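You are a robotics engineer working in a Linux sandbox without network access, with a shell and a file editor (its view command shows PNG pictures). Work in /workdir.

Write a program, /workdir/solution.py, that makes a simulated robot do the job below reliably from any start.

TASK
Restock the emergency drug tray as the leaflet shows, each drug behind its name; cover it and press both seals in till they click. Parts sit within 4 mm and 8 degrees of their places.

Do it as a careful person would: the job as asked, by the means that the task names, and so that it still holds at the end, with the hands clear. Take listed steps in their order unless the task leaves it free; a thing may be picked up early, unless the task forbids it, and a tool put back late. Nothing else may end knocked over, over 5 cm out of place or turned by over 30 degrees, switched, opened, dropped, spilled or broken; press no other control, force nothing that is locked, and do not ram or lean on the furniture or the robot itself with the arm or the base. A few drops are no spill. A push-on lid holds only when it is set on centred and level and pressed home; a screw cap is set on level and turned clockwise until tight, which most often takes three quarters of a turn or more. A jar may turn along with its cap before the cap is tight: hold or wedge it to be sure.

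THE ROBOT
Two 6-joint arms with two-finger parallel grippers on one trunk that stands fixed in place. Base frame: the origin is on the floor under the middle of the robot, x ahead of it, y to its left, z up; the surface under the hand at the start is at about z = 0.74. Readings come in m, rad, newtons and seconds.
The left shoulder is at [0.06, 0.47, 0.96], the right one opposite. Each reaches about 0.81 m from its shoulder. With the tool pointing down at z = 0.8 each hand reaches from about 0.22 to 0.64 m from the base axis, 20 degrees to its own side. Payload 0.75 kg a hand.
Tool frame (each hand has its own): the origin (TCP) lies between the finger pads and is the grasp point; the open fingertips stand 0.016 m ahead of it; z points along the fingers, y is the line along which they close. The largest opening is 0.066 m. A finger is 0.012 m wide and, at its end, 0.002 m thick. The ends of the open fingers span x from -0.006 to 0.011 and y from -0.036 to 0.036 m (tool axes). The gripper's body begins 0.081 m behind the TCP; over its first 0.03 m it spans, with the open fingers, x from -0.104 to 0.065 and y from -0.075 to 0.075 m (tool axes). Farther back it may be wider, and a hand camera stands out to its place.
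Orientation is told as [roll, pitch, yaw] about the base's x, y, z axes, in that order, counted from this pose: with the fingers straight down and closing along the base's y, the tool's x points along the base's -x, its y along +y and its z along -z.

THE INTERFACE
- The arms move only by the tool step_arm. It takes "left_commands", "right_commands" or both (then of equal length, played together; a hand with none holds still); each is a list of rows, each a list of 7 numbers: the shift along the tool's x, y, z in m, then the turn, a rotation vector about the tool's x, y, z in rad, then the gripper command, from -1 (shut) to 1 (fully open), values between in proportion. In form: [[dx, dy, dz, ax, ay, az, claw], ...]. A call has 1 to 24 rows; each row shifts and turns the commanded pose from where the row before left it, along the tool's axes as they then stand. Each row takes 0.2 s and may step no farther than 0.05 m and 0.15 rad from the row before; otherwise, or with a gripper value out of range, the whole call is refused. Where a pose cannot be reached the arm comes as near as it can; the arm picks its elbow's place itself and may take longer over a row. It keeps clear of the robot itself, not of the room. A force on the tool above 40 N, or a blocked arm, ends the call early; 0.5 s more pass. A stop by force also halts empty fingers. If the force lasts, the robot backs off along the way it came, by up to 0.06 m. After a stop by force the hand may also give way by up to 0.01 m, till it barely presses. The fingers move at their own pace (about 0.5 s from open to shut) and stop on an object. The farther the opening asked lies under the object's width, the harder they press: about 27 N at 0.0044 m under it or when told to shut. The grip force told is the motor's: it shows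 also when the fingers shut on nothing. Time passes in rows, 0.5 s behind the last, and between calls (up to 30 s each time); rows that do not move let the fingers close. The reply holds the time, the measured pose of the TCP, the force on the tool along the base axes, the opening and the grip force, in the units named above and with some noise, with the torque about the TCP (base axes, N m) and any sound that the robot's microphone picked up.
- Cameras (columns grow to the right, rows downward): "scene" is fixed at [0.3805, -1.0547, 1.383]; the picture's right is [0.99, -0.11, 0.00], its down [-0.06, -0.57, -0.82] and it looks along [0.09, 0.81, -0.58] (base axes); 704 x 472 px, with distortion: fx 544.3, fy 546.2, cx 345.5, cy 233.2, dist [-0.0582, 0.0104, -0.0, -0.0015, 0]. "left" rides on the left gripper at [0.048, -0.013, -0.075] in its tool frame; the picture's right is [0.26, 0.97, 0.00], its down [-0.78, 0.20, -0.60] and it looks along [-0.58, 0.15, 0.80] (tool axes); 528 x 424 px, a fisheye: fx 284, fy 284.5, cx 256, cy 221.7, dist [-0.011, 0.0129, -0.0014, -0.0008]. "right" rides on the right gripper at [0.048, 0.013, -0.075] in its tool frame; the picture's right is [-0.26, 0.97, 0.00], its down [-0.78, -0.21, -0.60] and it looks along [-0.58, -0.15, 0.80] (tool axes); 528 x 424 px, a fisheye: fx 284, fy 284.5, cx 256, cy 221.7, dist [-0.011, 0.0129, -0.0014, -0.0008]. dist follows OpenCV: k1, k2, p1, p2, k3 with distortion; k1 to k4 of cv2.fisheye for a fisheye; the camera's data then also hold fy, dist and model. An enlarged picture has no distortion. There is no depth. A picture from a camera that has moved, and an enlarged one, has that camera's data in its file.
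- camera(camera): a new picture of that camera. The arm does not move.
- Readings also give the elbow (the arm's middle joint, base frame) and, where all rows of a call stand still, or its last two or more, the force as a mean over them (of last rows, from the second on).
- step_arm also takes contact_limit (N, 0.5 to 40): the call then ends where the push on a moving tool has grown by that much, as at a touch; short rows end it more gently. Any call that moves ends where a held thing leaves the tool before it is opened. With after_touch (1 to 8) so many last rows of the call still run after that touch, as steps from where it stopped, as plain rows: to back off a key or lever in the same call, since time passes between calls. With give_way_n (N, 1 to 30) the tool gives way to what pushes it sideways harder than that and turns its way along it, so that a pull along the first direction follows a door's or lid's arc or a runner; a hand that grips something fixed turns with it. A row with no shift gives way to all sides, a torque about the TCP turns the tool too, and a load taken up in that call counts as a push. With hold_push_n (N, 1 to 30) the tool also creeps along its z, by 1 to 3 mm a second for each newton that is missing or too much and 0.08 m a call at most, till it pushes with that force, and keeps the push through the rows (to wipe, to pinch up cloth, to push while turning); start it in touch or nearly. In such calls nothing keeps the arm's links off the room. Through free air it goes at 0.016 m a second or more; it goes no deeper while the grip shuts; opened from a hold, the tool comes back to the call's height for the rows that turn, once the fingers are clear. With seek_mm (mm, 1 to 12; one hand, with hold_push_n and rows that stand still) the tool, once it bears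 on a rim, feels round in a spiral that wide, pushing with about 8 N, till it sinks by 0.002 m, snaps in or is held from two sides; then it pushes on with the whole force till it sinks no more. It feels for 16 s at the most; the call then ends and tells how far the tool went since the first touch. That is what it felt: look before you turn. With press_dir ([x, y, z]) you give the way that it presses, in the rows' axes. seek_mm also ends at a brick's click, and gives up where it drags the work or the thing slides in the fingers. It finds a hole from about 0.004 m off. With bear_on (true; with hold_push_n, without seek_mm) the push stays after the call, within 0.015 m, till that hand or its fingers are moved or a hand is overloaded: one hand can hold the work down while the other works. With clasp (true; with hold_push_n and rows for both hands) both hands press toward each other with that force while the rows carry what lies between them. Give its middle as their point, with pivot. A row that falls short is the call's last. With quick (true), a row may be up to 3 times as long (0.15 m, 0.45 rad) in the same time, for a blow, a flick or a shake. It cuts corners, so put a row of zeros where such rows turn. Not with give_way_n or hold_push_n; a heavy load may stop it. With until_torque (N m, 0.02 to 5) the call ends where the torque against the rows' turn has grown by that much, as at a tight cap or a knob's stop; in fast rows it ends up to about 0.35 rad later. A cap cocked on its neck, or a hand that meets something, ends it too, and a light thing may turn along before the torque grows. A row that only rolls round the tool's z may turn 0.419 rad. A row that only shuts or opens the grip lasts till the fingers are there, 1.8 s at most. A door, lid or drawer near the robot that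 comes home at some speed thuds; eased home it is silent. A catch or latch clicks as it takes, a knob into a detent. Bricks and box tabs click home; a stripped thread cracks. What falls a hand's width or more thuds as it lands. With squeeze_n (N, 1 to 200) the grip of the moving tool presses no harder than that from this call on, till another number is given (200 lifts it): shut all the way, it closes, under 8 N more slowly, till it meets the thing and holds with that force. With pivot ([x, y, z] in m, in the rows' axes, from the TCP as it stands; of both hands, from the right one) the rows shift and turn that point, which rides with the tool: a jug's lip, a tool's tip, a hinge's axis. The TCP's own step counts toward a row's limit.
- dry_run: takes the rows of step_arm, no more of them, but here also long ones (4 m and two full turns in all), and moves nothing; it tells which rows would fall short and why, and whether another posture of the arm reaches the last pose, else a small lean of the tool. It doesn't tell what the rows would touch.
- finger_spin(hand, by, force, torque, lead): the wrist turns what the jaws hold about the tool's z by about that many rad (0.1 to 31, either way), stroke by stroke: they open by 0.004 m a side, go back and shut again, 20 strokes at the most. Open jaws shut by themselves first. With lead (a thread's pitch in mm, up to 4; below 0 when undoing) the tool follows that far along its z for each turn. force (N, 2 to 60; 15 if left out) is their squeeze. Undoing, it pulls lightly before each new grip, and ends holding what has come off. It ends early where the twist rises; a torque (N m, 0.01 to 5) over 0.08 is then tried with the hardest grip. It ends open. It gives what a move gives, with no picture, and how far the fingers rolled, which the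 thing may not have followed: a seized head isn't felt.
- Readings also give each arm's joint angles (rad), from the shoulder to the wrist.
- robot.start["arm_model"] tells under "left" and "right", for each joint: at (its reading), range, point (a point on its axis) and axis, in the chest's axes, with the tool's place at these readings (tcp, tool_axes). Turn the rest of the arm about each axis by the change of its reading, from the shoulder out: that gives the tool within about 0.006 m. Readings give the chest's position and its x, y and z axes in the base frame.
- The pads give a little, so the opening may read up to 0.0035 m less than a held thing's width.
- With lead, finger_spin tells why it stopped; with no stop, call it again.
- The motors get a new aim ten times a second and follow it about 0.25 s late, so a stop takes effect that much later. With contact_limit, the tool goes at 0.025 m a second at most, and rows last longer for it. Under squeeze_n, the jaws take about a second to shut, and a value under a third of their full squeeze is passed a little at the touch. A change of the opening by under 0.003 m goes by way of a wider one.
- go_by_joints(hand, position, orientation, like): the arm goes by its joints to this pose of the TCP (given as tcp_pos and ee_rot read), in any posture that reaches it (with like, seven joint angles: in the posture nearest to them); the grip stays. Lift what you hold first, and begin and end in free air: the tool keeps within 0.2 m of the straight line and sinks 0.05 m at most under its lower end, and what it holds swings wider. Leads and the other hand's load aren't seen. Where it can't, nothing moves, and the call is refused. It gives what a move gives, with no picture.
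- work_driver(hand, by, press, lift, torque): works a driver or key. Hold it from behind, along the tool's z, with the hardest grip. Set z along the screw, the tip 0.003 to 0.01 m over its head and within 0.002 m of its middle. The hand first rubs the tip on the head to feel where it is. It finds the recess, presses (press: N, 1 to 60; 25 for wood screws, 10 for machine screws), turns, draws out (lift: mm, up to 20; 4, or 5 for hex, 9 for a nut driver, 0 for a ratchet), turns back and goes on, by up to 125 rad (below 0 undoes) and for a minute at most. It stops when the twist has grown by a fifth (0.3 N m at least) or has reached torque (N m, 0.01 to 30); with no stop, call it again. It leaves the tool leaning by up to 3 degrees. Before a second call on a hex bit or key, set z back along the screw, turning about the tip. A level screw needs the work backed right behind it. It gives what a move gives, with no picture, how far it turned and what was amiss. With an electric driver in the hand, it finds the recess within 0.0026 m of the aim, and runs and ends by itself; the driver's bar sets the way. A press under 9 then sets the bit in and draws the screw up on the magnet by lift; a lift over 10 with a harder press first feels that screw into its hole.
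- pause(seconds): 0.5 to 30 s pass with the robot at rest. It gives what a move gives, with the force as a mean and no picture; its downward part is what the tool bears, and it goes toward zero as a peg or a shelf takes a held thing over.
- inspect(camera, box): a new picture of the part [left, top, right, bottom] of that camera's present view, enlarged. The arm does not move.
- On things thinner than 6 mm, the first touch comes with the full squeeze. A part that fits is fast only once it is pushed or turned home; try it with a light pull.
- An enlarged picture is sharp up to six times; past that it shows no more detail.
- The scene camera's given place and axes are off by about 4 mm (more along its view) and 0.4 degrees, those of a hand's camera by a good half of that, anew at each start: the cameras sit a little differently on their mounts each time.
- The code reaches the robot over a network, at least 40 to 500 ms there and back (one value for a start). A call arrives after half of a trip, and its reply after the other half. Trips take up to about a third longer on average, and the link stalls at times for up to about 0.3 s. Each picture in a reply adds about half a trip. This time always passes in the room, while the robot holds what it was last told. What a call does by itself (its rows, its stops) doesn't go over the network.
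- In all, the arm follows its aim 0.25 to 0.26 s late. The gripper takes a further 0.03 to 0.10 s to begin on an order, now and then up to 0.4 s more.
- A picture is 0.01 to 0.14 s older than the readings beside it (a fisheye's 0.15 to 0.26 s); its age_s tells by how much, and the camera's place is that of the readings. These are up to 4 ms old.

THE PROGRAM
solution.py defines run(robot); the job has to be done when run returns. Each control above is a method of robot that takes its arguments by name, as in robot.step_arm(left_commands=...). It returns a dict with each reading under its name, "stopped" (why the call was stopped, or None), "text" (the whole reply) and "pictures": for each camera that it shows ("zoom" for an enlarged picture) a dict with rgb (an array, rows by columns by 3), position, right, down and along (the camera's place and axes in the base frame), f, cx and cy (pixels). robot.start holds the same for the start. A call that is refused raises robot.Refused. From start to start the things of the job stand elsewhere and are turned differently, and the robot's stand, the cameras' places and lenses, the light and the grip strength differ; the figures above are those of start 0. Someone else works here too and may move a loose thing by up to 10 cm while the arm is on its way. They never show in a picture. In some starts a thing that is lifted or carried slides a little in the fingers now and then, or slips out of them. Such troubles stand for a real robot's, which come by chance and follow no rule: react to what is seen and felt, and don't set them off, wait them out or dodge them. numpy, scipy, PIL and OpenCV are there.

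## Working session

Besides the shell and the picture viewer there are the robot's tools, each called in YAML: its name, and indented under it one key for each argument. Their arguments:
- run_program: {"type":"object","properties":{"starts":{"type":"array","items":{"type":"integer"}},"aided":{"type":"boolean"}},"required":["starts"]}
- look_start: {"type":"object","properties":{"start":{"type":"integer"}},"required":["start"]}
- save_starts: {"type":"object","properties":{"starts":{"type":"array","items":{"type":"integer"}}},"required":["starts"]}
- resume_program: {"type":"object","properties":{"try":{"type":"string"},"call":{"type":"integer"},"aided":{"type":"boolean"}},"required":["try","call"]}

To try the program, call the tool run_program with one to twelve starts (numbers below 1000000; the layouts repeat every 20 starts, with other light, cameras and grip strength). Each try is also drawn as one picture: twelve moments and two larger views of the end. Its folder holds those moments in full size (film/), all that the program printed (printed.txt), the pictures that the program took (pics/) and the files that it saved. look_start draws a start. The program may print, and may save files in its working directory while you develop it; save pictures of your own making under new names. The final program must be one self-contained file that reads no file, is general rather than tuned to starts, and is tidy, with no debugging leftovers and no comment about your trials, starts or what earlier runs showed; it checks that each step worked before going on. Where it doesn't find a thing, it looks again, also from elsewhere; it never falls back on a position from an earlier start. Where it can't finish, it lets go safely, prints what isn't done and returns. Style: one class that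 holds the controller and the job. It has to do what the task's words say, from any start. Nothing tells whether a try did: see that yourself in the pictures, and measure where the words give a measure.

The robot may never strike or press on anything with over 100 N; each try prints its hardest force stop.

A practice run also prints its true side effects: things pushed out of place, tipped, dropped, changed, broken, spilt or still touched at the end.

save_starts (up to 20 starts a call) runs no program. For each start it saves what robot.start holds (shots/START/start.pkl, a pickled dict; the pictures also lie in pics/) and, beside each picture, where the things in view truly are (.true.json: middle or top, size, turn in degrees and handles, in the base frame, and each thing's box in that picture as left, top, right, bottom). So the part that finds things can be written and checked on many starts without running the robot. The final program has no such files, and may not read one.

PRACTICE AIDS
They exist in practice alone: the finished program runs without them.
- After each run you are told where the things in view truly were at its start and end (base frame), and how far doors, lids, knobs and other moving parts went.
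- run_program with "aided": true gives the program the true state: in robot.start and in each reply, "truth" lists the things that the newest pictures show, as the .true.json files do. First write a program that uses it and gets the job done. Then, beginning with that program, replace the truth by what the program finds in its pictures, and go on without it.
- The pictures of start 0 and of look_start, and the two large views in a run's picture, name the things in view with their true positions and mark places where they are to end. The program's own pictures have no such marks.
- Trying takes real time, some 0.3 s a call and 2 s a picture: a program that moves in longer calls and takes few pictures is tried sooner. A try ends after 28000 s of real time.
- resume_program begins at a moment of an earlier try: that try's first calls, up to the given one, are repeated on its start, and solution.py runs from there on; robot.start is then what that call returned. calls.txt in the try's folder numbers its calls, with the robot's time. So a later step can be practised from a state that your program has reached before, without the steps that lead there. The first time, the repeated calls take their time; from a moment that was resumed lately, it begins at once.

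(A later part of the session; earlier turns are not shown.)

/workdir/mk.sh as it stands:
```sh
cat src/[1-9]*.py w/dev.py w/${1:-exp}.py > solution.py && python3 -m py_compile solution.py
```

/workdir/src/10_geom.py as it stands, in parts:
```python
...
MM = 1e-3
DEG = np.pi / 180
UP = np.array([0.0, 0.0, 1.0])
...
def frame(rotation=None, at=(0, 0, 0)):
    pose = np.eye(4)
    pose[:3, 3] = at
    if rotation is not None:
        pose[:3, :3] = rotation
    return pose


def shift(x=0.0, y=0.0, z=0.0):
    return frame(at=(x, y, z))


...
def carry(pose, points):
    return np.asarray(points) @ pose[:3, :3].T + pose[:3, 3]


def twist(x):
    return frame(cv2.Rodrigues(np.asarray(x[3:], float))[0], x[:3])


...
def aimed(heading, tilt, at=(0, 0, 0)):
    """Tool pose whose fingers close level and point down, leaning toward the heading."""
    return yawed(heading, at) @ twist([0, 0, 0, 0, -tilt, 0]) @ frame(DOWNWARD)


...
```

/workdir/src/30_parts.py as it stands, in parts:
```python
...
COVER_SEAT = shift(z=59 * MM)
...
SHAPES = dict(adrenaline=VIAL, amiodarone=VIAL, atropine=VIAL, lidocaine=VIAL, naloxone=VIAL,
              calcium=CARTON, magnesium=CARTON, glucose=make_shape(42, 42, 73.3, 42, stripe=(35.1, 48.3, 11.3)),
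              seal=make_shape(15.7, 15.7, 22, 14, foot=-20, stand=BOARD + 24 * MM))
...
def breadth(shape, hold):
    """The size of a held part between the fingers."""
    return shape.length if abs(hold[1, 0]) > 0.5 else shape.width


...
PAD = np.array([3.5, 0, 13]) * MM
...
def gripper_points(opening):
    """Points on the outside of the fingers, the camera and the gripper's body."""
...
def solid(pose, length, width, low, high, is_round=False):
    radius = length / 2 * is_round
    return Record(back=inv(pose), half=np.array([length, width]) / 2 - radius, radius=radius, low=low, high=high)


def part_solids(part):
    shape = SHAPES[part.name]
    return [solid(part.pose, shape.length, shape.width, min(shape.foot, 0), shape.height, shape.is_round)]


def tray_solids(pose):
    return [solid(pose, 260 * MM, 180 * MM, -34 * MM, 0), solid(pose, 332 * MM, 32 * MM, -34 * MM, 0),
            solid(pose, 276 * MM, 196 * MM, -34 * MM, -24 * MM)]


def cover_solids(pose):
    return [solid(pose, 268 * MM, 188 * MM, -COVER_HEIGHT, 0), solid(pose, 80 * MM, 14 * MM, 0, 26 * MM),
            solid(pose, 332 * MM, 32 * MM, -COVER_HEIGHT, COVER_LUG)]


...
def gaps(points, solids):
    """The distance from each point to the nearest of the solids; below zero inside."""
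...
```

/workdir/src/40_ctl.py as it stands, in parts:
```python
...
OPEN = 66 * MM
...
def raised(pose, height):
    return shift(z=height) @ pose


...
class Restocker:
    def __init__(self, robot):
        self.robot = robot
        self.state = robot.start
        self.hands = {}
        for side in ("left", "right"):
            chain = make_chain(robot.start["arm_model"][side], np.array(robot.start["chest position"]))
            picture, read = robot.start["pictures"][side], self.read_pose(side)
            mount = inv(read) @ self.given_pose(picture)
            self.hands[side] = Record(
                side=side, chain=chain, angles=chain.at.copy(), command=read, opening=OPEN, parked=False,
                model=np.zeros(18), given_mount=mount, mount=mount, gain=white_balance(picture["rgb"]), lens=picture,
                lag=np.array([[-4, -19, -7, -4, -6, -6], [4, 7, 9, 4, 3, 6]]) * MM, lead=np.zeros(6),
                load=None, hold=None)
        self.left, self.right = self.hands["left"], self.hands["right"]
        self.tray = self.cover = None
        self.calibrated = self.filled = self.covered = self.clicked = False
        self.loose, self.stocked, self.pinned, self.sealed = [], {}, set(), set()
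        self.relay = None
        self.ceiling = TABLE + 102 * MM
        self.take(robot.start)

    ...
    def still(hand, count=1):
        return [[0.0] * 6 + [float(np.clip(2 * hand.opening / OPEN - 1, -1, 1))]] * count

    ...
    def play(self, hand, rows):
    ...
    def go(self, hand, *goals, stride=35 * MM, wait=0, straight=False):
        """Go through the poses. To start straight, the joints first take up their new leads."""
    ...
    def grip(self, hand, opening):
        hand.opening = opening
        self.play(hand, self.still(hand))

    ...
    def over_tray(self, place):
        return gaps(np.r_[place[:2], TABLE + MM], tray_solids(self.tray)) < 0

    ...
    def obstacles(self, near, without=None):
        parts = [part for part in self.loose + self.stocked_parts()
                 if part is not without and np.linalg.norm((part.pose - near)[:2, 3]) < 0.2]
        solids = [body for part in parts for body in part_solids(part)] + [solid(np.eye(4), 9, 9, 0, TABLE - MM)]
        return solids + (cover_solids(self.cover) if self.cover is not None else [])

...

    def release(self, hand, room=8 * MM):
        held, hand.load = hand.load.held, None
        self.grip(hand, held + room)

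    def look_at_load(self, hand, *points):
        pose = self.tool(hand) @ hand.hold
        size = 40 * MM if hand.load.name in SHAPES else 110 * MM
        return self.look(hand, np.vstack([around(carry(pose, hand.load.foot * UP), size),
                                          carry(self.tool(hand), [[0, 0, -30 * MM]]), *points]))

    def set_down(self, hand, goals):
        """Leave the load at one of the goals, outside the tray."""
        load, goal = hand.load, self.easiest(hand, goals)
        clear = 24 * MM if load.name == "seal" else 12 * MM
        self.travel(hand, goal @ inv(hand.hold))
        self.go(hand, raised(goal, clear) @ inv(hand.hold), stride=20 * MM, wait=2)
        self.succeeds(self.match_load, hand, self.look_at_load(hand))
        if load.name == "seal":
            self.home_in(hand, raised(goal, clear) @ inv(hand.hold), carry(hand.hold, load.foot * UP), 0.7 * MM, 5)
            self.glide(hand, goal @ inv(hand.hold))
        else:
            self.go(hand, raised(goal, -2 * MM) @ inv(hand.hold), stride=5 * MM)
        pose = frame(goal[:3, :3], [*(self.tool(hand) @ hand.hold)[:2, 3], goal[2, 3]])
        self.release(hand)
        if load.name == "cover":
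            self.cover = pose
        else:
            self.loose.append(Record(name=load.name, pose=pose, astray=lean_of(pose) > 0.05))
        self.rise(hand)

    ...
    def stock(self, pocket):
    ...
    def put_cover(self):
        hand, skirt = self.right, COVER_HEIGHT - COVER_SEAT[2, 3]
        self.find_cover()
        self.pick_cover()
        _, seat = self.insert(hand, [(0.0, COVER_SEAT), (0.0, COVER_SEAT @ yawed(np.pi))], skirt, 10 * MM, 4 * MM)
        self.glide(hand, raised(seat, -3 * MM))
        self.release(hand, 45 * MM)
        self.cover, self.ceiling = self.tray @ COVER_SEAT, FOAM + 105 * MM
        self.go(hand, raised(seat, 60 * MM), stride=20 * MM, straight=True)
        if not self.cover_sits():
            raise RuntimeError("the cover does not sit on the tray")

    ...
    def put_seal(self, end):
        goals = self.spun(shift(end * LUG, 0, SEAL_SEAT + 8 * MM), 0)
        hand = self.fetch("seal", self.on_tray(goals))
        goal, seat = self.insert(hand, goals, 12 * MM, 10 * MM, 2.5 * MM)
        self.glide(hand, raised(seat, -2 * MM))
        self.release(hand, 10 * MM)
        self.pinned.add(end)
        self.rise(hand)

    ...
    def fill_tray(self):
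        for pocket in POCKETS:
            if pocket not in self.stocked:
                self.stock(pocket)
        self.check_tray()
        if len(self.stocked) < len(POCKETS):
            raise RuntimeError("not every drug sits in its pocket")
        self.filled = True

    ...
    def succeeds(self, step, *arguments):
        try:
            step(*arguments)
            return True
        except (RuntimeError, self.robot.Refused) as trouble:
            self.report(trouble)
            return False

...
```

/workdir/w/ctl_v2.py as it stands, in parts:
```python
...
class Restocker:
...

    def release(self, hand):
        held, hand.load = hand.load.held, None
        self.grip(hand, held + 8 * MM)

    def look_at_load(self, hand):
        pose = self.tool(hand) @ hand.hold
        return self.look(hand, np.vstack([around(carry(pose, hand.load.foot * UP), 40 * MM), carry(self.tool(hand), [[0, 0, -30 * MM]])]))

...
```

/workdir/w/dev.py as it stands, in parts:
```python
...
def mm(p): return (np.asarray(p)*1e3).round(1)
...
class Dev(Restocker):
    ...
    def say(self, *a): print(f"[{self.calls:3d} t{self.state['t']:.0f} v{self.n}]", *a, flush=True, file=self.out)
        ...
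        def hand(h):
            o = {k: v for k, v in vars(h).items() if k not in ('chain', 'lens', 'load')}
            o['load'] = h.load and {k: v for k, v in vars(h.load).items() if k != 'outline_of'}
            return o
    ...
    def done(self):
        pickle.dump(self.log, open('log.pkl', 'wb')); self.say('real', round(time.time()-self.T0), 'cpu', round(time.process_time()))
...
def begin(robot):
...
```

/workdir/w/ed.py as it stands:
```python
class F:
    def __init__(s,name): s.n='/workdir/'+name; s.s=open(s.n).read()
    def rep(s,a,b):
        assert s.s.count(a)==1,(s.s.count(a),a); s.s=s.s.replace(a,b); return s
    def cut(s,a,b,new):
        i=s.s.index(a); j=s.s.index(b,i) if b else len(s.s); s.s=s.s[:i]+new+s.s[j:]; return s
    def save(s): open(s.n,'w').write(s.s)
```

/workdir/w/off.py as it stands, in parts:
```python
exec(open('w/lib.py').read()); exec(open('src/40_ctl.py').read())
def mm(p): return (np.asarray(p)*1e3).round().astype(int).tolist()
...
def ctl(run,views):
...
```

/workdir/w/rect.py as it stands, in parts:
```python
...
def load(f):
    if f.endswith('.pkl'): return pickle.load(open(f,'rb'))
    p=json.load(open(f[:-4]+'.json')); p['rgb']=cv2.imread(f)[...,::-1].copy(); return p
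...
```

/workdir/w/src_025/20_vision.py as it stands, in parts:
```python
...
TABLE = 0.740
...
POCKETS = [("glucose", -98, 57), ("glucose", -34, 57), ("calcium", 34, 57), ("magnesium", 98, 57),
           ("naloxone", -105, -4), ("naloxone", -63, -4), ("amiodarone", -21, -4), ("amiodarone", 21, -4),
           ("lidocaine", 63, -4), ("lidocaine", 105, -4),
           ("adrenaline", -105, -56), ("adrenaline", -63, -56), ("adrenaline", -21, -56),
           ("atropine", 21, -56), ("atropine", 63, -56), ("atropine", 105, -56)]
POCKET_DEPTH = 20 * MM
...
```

View /workdir/w/a.png

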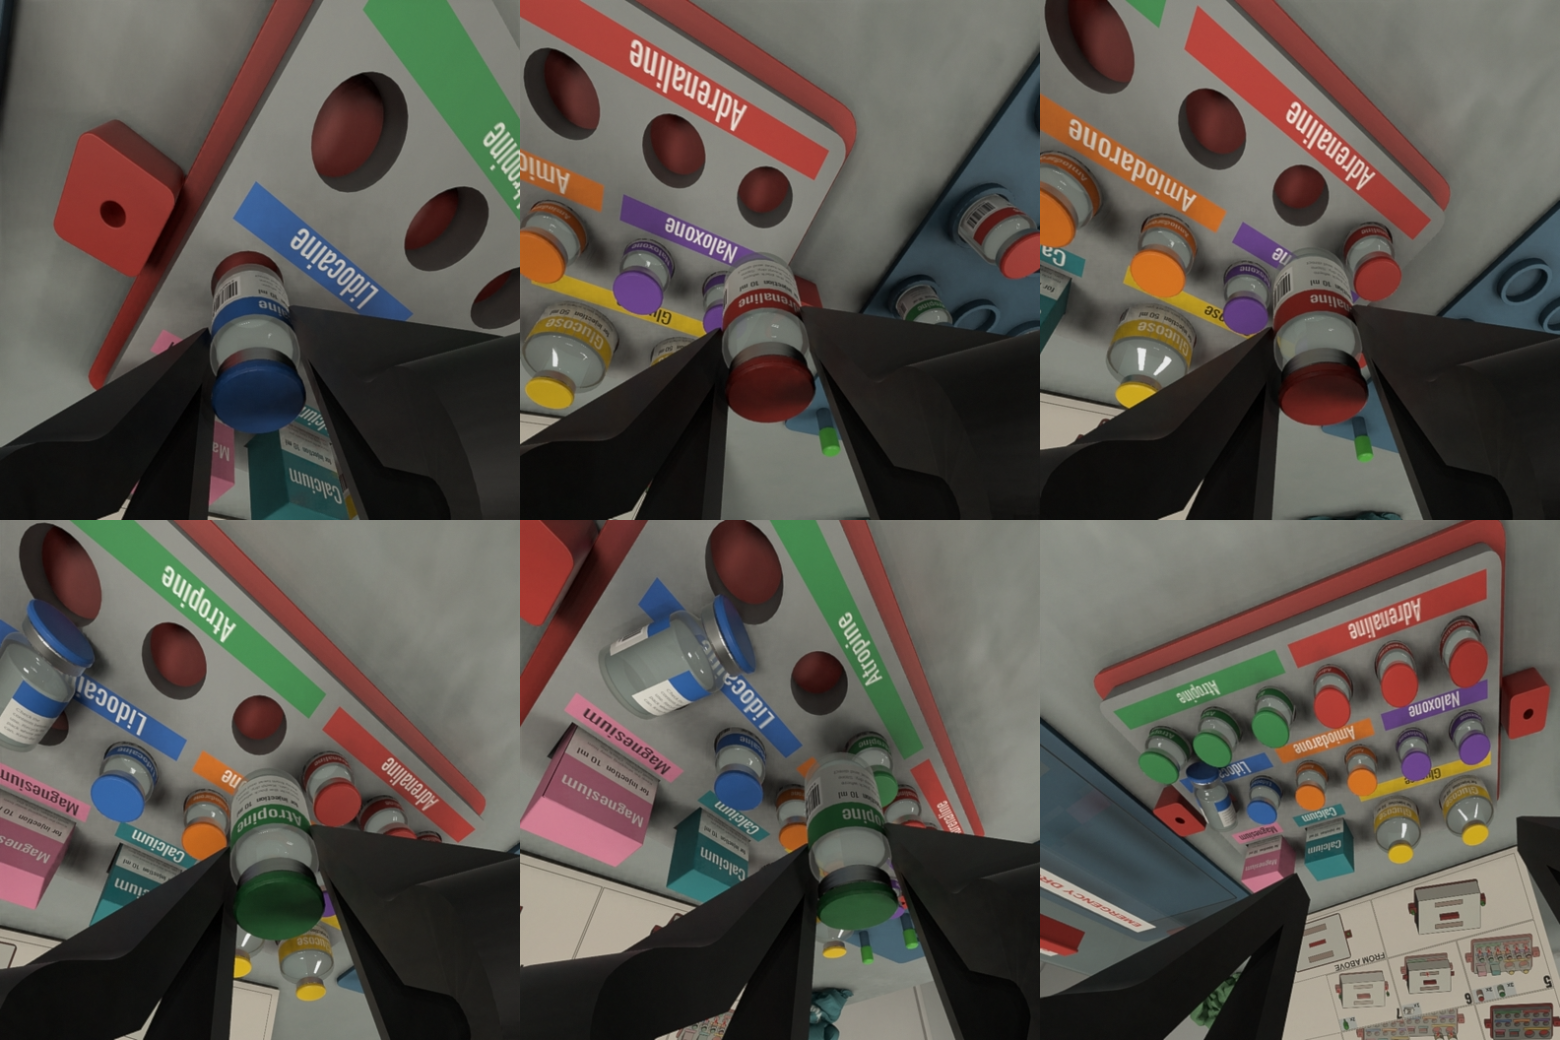

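```bash
cd /workdir && cat > w/t14.py <<'E'
exec(open('w/off.py').read())
rows=[]
for d in sorted(glob.glob('runs/019*')+glob.glob('runs/027*')):
    L=pickle.load(open(d+'/log.pkl','rb'))
    for k in range(2,len(L)-2):
        for s in ('left','right'):
            if L[k-1][s+'_finger_force']>10 and L[k][s+'_finger_force']<3 and L[k-1][s+'_opening']>.008:
                S=pickle.loads(L[k-1]['snap']); h=S['hands'][s]
                if not h['load'] or h['load']['name']=='cover': continue
                T=[L[j][s]['tool'] for j in (k-1,k,k+1)]; name=h['load']['name']; P=T[0]@h['hold']
                ontray=gaps(np.r_[P[:2,3],TABLE+MM],tray_solids(S['tray']))<0
                solids=[b for (n,_,_),p in S['stocked'].items() for b in part_solids(Record(name=n,pose=S['tray']@p))]+[solid(np.eye(4),9,9,0,TABLE-MM)]
                if S['cover'] is not None: solids+=cover_solids(S['cover'])
                pts=gripper_points(L[k][s+'_opening']); pts=pts[pts[:,2]>-.055]
                room=gaps(carry(T[0],pts),solids).min()
                y=T[0][:3,1]; dr=[(carry(t,PAD)-carry(T[0],PAD))@y for t in T[1:]]
                rows.append((d[5:],L[k]['call'],name,ontray,len(S['stocked']),dr[0]*1e3,dr[1]*1e3,room*1e3,(L[k][s+'_opening']-breadth(SHAPES[name],h['hold']))*500))
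import collections
G=collections.defaultdict(list)
for r in rows: G[(r[2],r[4] if r[3] else -1)].append(r[5:])
for k in sorted(G,key=lambda k:k[1]):
    a=np.array(G[k]); print(k,len(a),'release %.1f±%.1f max %.1f | rise %.1f±%.1f max %.1f | room %.1f min %.1f | inner %.1f'%(a[:,0].mean(),a[:,0].std(),abs(a[:,0]).max(),a[:,1].mean(),a[:,1].std(),abs(a[:,1]).max(),np.median(a[:,2]),a[:,2].min(),a[:,3].mean()))
print([r for r in rows if r[0]=='027_start63' and r[1]==285])
E
timeout 500 python3 w/t14.py
```

```text
('glucose', -1) 24 release 0.1±0.6 max 1.2 | rise 0.7±1.0 max 2.4 | room 38.3 min 36.9 | inner 3.5
('calcium', -1) 24 release 0.3±1.0 max 2.8 | rise 1.4±1.5 max 4.4 | room 42.9 min 38.8 | inner 3.6
('magnesium', -1) 24 release -0.1±0.9 max 3.1 | rise 1.8±1.5 max 4.5 | room 42.6 min 37.7 | inner 3.7
('amiodarone', -1) 23 release 0.5±0.9 max 3.4 | rise 2.1±1.7 max 6.1 | room 28.7 min 25.5 | inner 3.2
('seal', -1) 1 release 0.0±0.0 max 0.0 | rise -2.9±0.0 max 2.9 | room 36.1 min 36.1 | inner 3.6
('lidocaine', -1) 2 release 0.3±0.0 max 0.3 | rise 7.1±7.9 max 14.9 | room 17.7 min 5.7 | inner 3.3
('glucose', 0) 24 release 0.0±0.5 max 1.5 | rise 0.8±1.2 max 2.9 | room 51.3 min 48.1 | inner 3.3
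('glucose', 1) 24 release 0.4±0.6 max 1.8 | rise 1.2±1.2 max 3.5 | room 21.2 min 17.6 | inner 3.3
('calcium', 2) 24 release -0.1±0.4 max 1.1 | rise 1.2±1.1 max 3.9 | room 9.9 min 8.9 | inner 3.6
('magnesium', 3) 24 release -0.2±0.4 max 1.0 | rise 1.0±1.1 max 3.6 | room 9.8 min 8.0 | inner 3.6
('naloxone', 4) 24 release -0.2±0.7 max 1.8 | rise -0.5±1.4 max 2.6 | room 20.6 min 14.1 | inner 3.2
('naloxone', 5) 24 release 0.4±0.6 max 1.8 | rise 1.5±1.8 max 6.0 | room 11.2 min 9.8 | inner 3.2
('amiodarone', 6) 24 release 0.4±0.5 max 1.6 | rise 1.8±1.4 max 6.5 | room 13.8 min 12.3 | inner 3.2
('amiodarone', 7) 23 release 0.5±0.7 max 2.2 | rise 2.3±1.2 max 5.2 | room 13.4 min 11.8 | inner 3.2
('lidocaine', 8) 23 release 0.3±0.6 max 1.9 | rise 2.5±1.4 max 5.9 | room 16.7 min 15.2 | inner 3.2
('lidocaine', 9) 23 release 0.5±0.6 max 1.7 | rise 3.3±1.4 max 7.0 | room 13.0 min 10.2 | inner 3.2
('adrenaline', 10) 23 release -0.1±0.6 max 1.3 | rise -1.1±1.5 max 3.8 | room 24.6 min 19.0 | inner 3.2
('adrenaline', 11) 23 release 0.3±0.7 max 1.5 | rise 1.8±1.4 max 5.5 | room 13.5 min 11.2 | inner 3.2
('adrenaline', 12) 23 release 0.2±0.7 max 2.2 | rise 1.5±1.4 max 5.0 | room 15.4 min 13.5 | inner 3.2
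('atropine', 13) 23 release 0.5±0.6 max 1.7 | rise 2.1±1.1 max 4.5 | room 12.8 min 10.7 | inner 3.2
('atropine', 14) 23 release 0.2±0.8 max 2.1 | rise 1.7±1.8 max 6.1 | room 16.7 min 12.9 | inner 3.2
('atropine', 15) 23 release 0.3±0.6 max 1.5 | rise 2.1±1.8 max 5.8 | room 18.2 min 15.9 | inner 3.2
('lidocaine', 15) 1 release 1.4±0.0 max 1.4 | rise 2.3±0.0 max 2.3 | room 10.4 min 10.4 | inner 3.1
('seal', 16) 46 release 0.0±0.6 max 1.7 | rise 1.4±2.1 max 7.4 | room 10.8 min 0.6 | inner 4.4
[('027_start63', 285, 'lidocaine', np.True_, 9, np.float64(1.671698425976576), np.float64(4.1357479943851505), np.float64(12.7558220276503), 3.299999999999999)]
```

```bash
cd /workdir && awk '/seize.*seal/{c++} c>=1' runs/027_start62/out.txt | head -32 | cut -c1-200; for s in 58 59 61 62 63 64 65 66 67 68 69; do grep -E "seize.*seal|inserted seal" runs/027_start$s/out.txt | sed -E 's/.*seize (l|r)[a-z]* seal \[ *([0-9]+)[.0-9]* +(-?[0-9]+).*tilt ([-.0-9]+) head ([-.0-9]+).*/\1 \2,\3 t\4 h\5/; s/.*inserted seal head/->/' | tr '\n' ' '; echo; done
```

```text
[466 t766 v78] seize left seal [504.9 -22.1 768.8] tilt 0.75 head -1.23 gap 15.1 moved [0.8 0.1 0.4]
[470 t771 v79]   load 1 59 1.0 [2.4 1.2 1.9] [ 1.1 -2.1  0. ]
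[470 t771 v79]   tray 207 0.62 [ 0.  -0.3 -0.3] [-0. -0.  0.]
[470 t771 v79] TROUBLE the seal cannot be put in its place as it is held | succeeds work put_seal insert easiest
[474 t776 v80]   load 1 55 0.93 [-0.4 -0.2  0.1] [ 0.2 -0.5  0. ]
[476 t780 v80]   home [0.  2.  0.7] [ 0.  -0.7 -0.9]
[477 t782 v80]   glide [-0.7 -2.1  1.7] F [-2.9, 2.7, 5.5]
[481 t787 v81] survey seal[575, -24, 767] seal[506, -25, 767]
[485 t795 v82]   home [0.8 0.  0.6]
[486 t796 v82]   glide [ 0.6 -0.3 -1.1] F [-6.4, 6.3, 3.9]
[487 t797 v82] seize left seal [504.  -22.8 769.1] tilt 0.75 head -1.22 gap 15.0 moved [ 0.  -0.7  0.2]
[491 t802 v83]   load 1 61 0.98 [1.7 0.6 1.2] [-1.1 -0.1 -0. ]
[491 t802 v83]   tray 197 0.6 [-0.2  0.2 -0.1] [-0.  -0.1  0. ]
[493 t806 v84]   load 1 59 0.95 [-0.2 -0.1  0. ] [0.  0.2 0. ]
[493 t806 v84]   tray 131 0.83 [ 0.1 -0.6  0. ] [ 0.   0.1 -0.1]
[495 t810 v84]   home [ 1.   1.4 -0.6] [ 0.2 -0.6 -1.1]
[496 t812 v84]   glide [ 0.2 -1.   1. ] F [-6.0, 6.6, 3.4]
[496 t812 v84] inserted seal head -1.04
[497 t812 v84]   glide [ 0.2 -1.1  1.4] F [-6.3, 7.4, 3.4]
[502 t822 v85]   tray 113 0.98 [-0.4  1.  -0.1] [-0.2  0.1  0. ]
[502 t822 v85] seal -1 right 54 0.93 [-151.8    0.     6. ]
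[506 t830 v85]   home [ 2.3  2.3 -0.4] [-0.2  1.7 -0.1] [-0.7 -0.7  1.5]
[507 t831 v85]   glide [-0.1 -0.1  2.7] F [0.1, 1.1, 2.0]
[508 t832 v85] NOTE None ['heard: snap']
[508 t832 v85]   bear 12 moved [-1.9 -2.3 -7.5] at [-148.5   -2.2   26.2] F [-2.6, -1.7, 11.7]
[511 t836 v86]   tray 132 0.99 [-0.2 -0.   0.2] [-0.2  0.1 -0. ]
[511 t836 v86] seal -1 right 52 0.9 [-152.6    0.1    4.7]
[517 t847 v87]   home [1.9 0.3 1.7] [ 0.9 -0.3  1.1]
[518 t848 v87]   glide [ 1.1 -0.9  1.2] F [0.8, 2.2, 3.0]
[519 t849 v87] seize right seal [572.5 -22.6 770.7] tilt 0.53 head 0.51 gap 14.4 moved [ 0.1 -0.4 -1.2]
[523 t856 v88]   load 1 59 1.0 [-0.2  0.1 -0.7] [-0.5  0.  -0. ]
[523 t856 v88]   tray 189 0.53 [ 0.4 -1.1  0.1] [-0.  -0.  -0.1]
l 504,-20 t0.68 h-1.05 -> -1.06 r 572,-17 t0.74 h0.0 -> 1.56 
r 497,-25 t0.31 h0.88 -> -1.56 r 566,-24 t0.52 h0.7 -> 1.58 
r 497,-22 t0.37 h0.87 -> -1.33 r 565,-20 t0.52 h0.87 -> 1.46 
l 504,-22 t0.75 h-1.23 l 504,-22 t0.75 h-1.22 -> -1.04 r 572,-22 t0.53 h0.51 -> 1.56 
l 499,-21 t0.67 h-0.52 -> -1.1 r 567,-19 t0.53 h0.7 -> 1.52 
l 494,-24 t0.6 h-0.87 -> -1.19 r 561,-23 t0.53 h0.35 -> 1.59 
r 498,-22 t0.38 h0.51 -> -1.34 r 569,-20 t0.53 h0.87 -> 1.81 
l 503,-24 t0.67 h-1.05 -> -1.05 r 569,-22 t0.52 h0.52 -> 1.56 
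l 509,-14 t0.59 h-0.88 -> -1.0 r 578,-11 t0.82 h-0.0 -> 1.6 
r 501,-26 t0.37 h0.88 -> -1.44 r 570,-26 t0.6 h0.87 -> 1.52 
l 499,-27 t0.6 h-0.87 -> -1.09 r 567,-26 t0.52 h0.35 -> 1.53 
```

```bash
cd /workdir; ls pics | head; ls runs/002_start0/pics | head -20
```

```text
tmp.png
000_left.json
000_left.png
000_right.json
000_right.png
000_scene.json
000_scene.png
001_zoom.json
001_zoom.png
002_zoom.json
002_zoom.png
003_zoom.json
003_zoom.png
004_zoom.json
004_zoom.png
005_zoom.json
005_zoom.png
006_zoom.json
006_zoom.png
007_zoom.json
007_zoom.png
```

```bash
cd /workdir
cat > w/tmp.py <<'E'
exec(open('w/ed.py').read())
F('src/40_ctl.py').cut("    def release(self, hand, room=8 * MM):","    def look_at_load(",'''    def release(self, hand):
        """Each finger opens by half of the room beside it, so that it touches nothing on its way up."""
        held, hand.load, tool = hand.load.held, None, self.tool(hand)
        room = gaps(carry(tool, gripper_points(held)), self.obstacles(tool)).min()
        self.grip(hand, min(held + np.clip(room, 10 * MM, 45 * MM), OPEN))

''').rep("self.release(hand, 45 * MM)","self.release(hand)").rep("self.release(hand, 10 * MM)","self.release(hand)").rep(
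'''        for pocket in POCKETS:
            if pocket not in self.stocked:
                self.stock(pocket)
''','''        """Stock the pockets in the leaflet's order; one that has failed three times waits for the others."""
        for pocket in sorted(POCKETS, key=lambda pocket: self.tries[pocket] // 3):
            if pocket not in self.stocked:
                self.tries[pocket] += 1
                self.stock(pocket)
''').rep("        self.relay = None\n        self.ceiling","        self.relay, self.tries = None, Counter()\n        self.ceiling").save()
E
python3 w/tmp.py; cat > w/t15.py <<'E'
exec(open('w/off.py').read())
d,V=ctl('027_start69',[70]); d.stocked={p:shift(p[1]*MM,p[2]*MM,-POCKET_DEPTH) for p in POCKETS}
tool=d.tray@COVER_SEAT@aimed(0,.1,12*MM*UP)@frame(at=-PAD)
print(gaps(carry(tool,gripper_points(.014)),d.obstacles(tool)).min())
E
python3 w/t15.py
```

```text
0.03557948160856278
```

```bash
cd /workdir && cat > w/tmp.py <<'E'
exec(open('w/ed.py').read())
F('src/40_ctl.py').rep('''        room = gaps(carry(tool, gripper_points(held)), self.obstacles(tool)).min()
''','''        solids = self.obstacles(tool) + ([] if self.over_tray(tool[:3, 3]) else tray_solids(self.tray))
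        room = gaps(carry(tool, gripper_points(held)), solids).min()
''').save()
E
python3 w/tmp.py; cat > w/drop2.py <<'E'
def run(robot):
    rng = np.random.default_rng(int(abs(robot.start['right_tcp_pos'][0]*1e4 + robot.start['left_tcp_pos'][1]*1e7)))
    victims = {int(rng.integers(8, 20)), int(rng.choice([0, -1, -2]))}
    count, seals = [0], [0]
    def drop(self, hand):
        height, off, ang, lean = rng.uniform(.02, .07), rng.uniform(0, .008), rng.uniform(0, 2*np.pi), rng.uniform(0, .2)*(hand.load.name != 'cover' or .3)
        self.say('DROP', hand.load.name, hand.side, mm(height), mm(off), round(ang/DEG), round(lean, 2))
        self.go(hand, raised(self.tool(hand), height), stride=20*MM)
        t = self.tool(hand); d = np.array([np.cos(ang), np.sin(ang), 0])
        self.succeeds(self.go, hand, frame(twist([0, 0, 0, *(np.cross(UP, d)*lean)])[:3, :3] @ t[:3, :3], t[:3, 3] + off*d))
        hand.opening = hand.load.held + 8*MM; self.play(hand, self.still(hand, 2)); self.grip(hand, 0)
    def pick(self, hand, part, goals):
        if not Restocker.pick(self, hand, part, goals): return False
        if part.name == 'seal': seals[0] -= 1; k = seals[0]
        else: count[0] += 1; k = count[0]
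        if k in victims: victims.discard(k); drop(self, hand)
        return True
    def pick_cover(self):
        Restocker.pick_cover(self)
        if 0 in victims: victims.discard(0); drop(self, self.right)
    Dev.pick, Dev.pick_cover = pick, pick_cover
    d = begin(robot)
    try: d.run()
    except Exception: traceback.print_exc(file=d.out)
    finally: d.done()
E
sh mk.sh drop2 && echo ok
```

```text
ok
```

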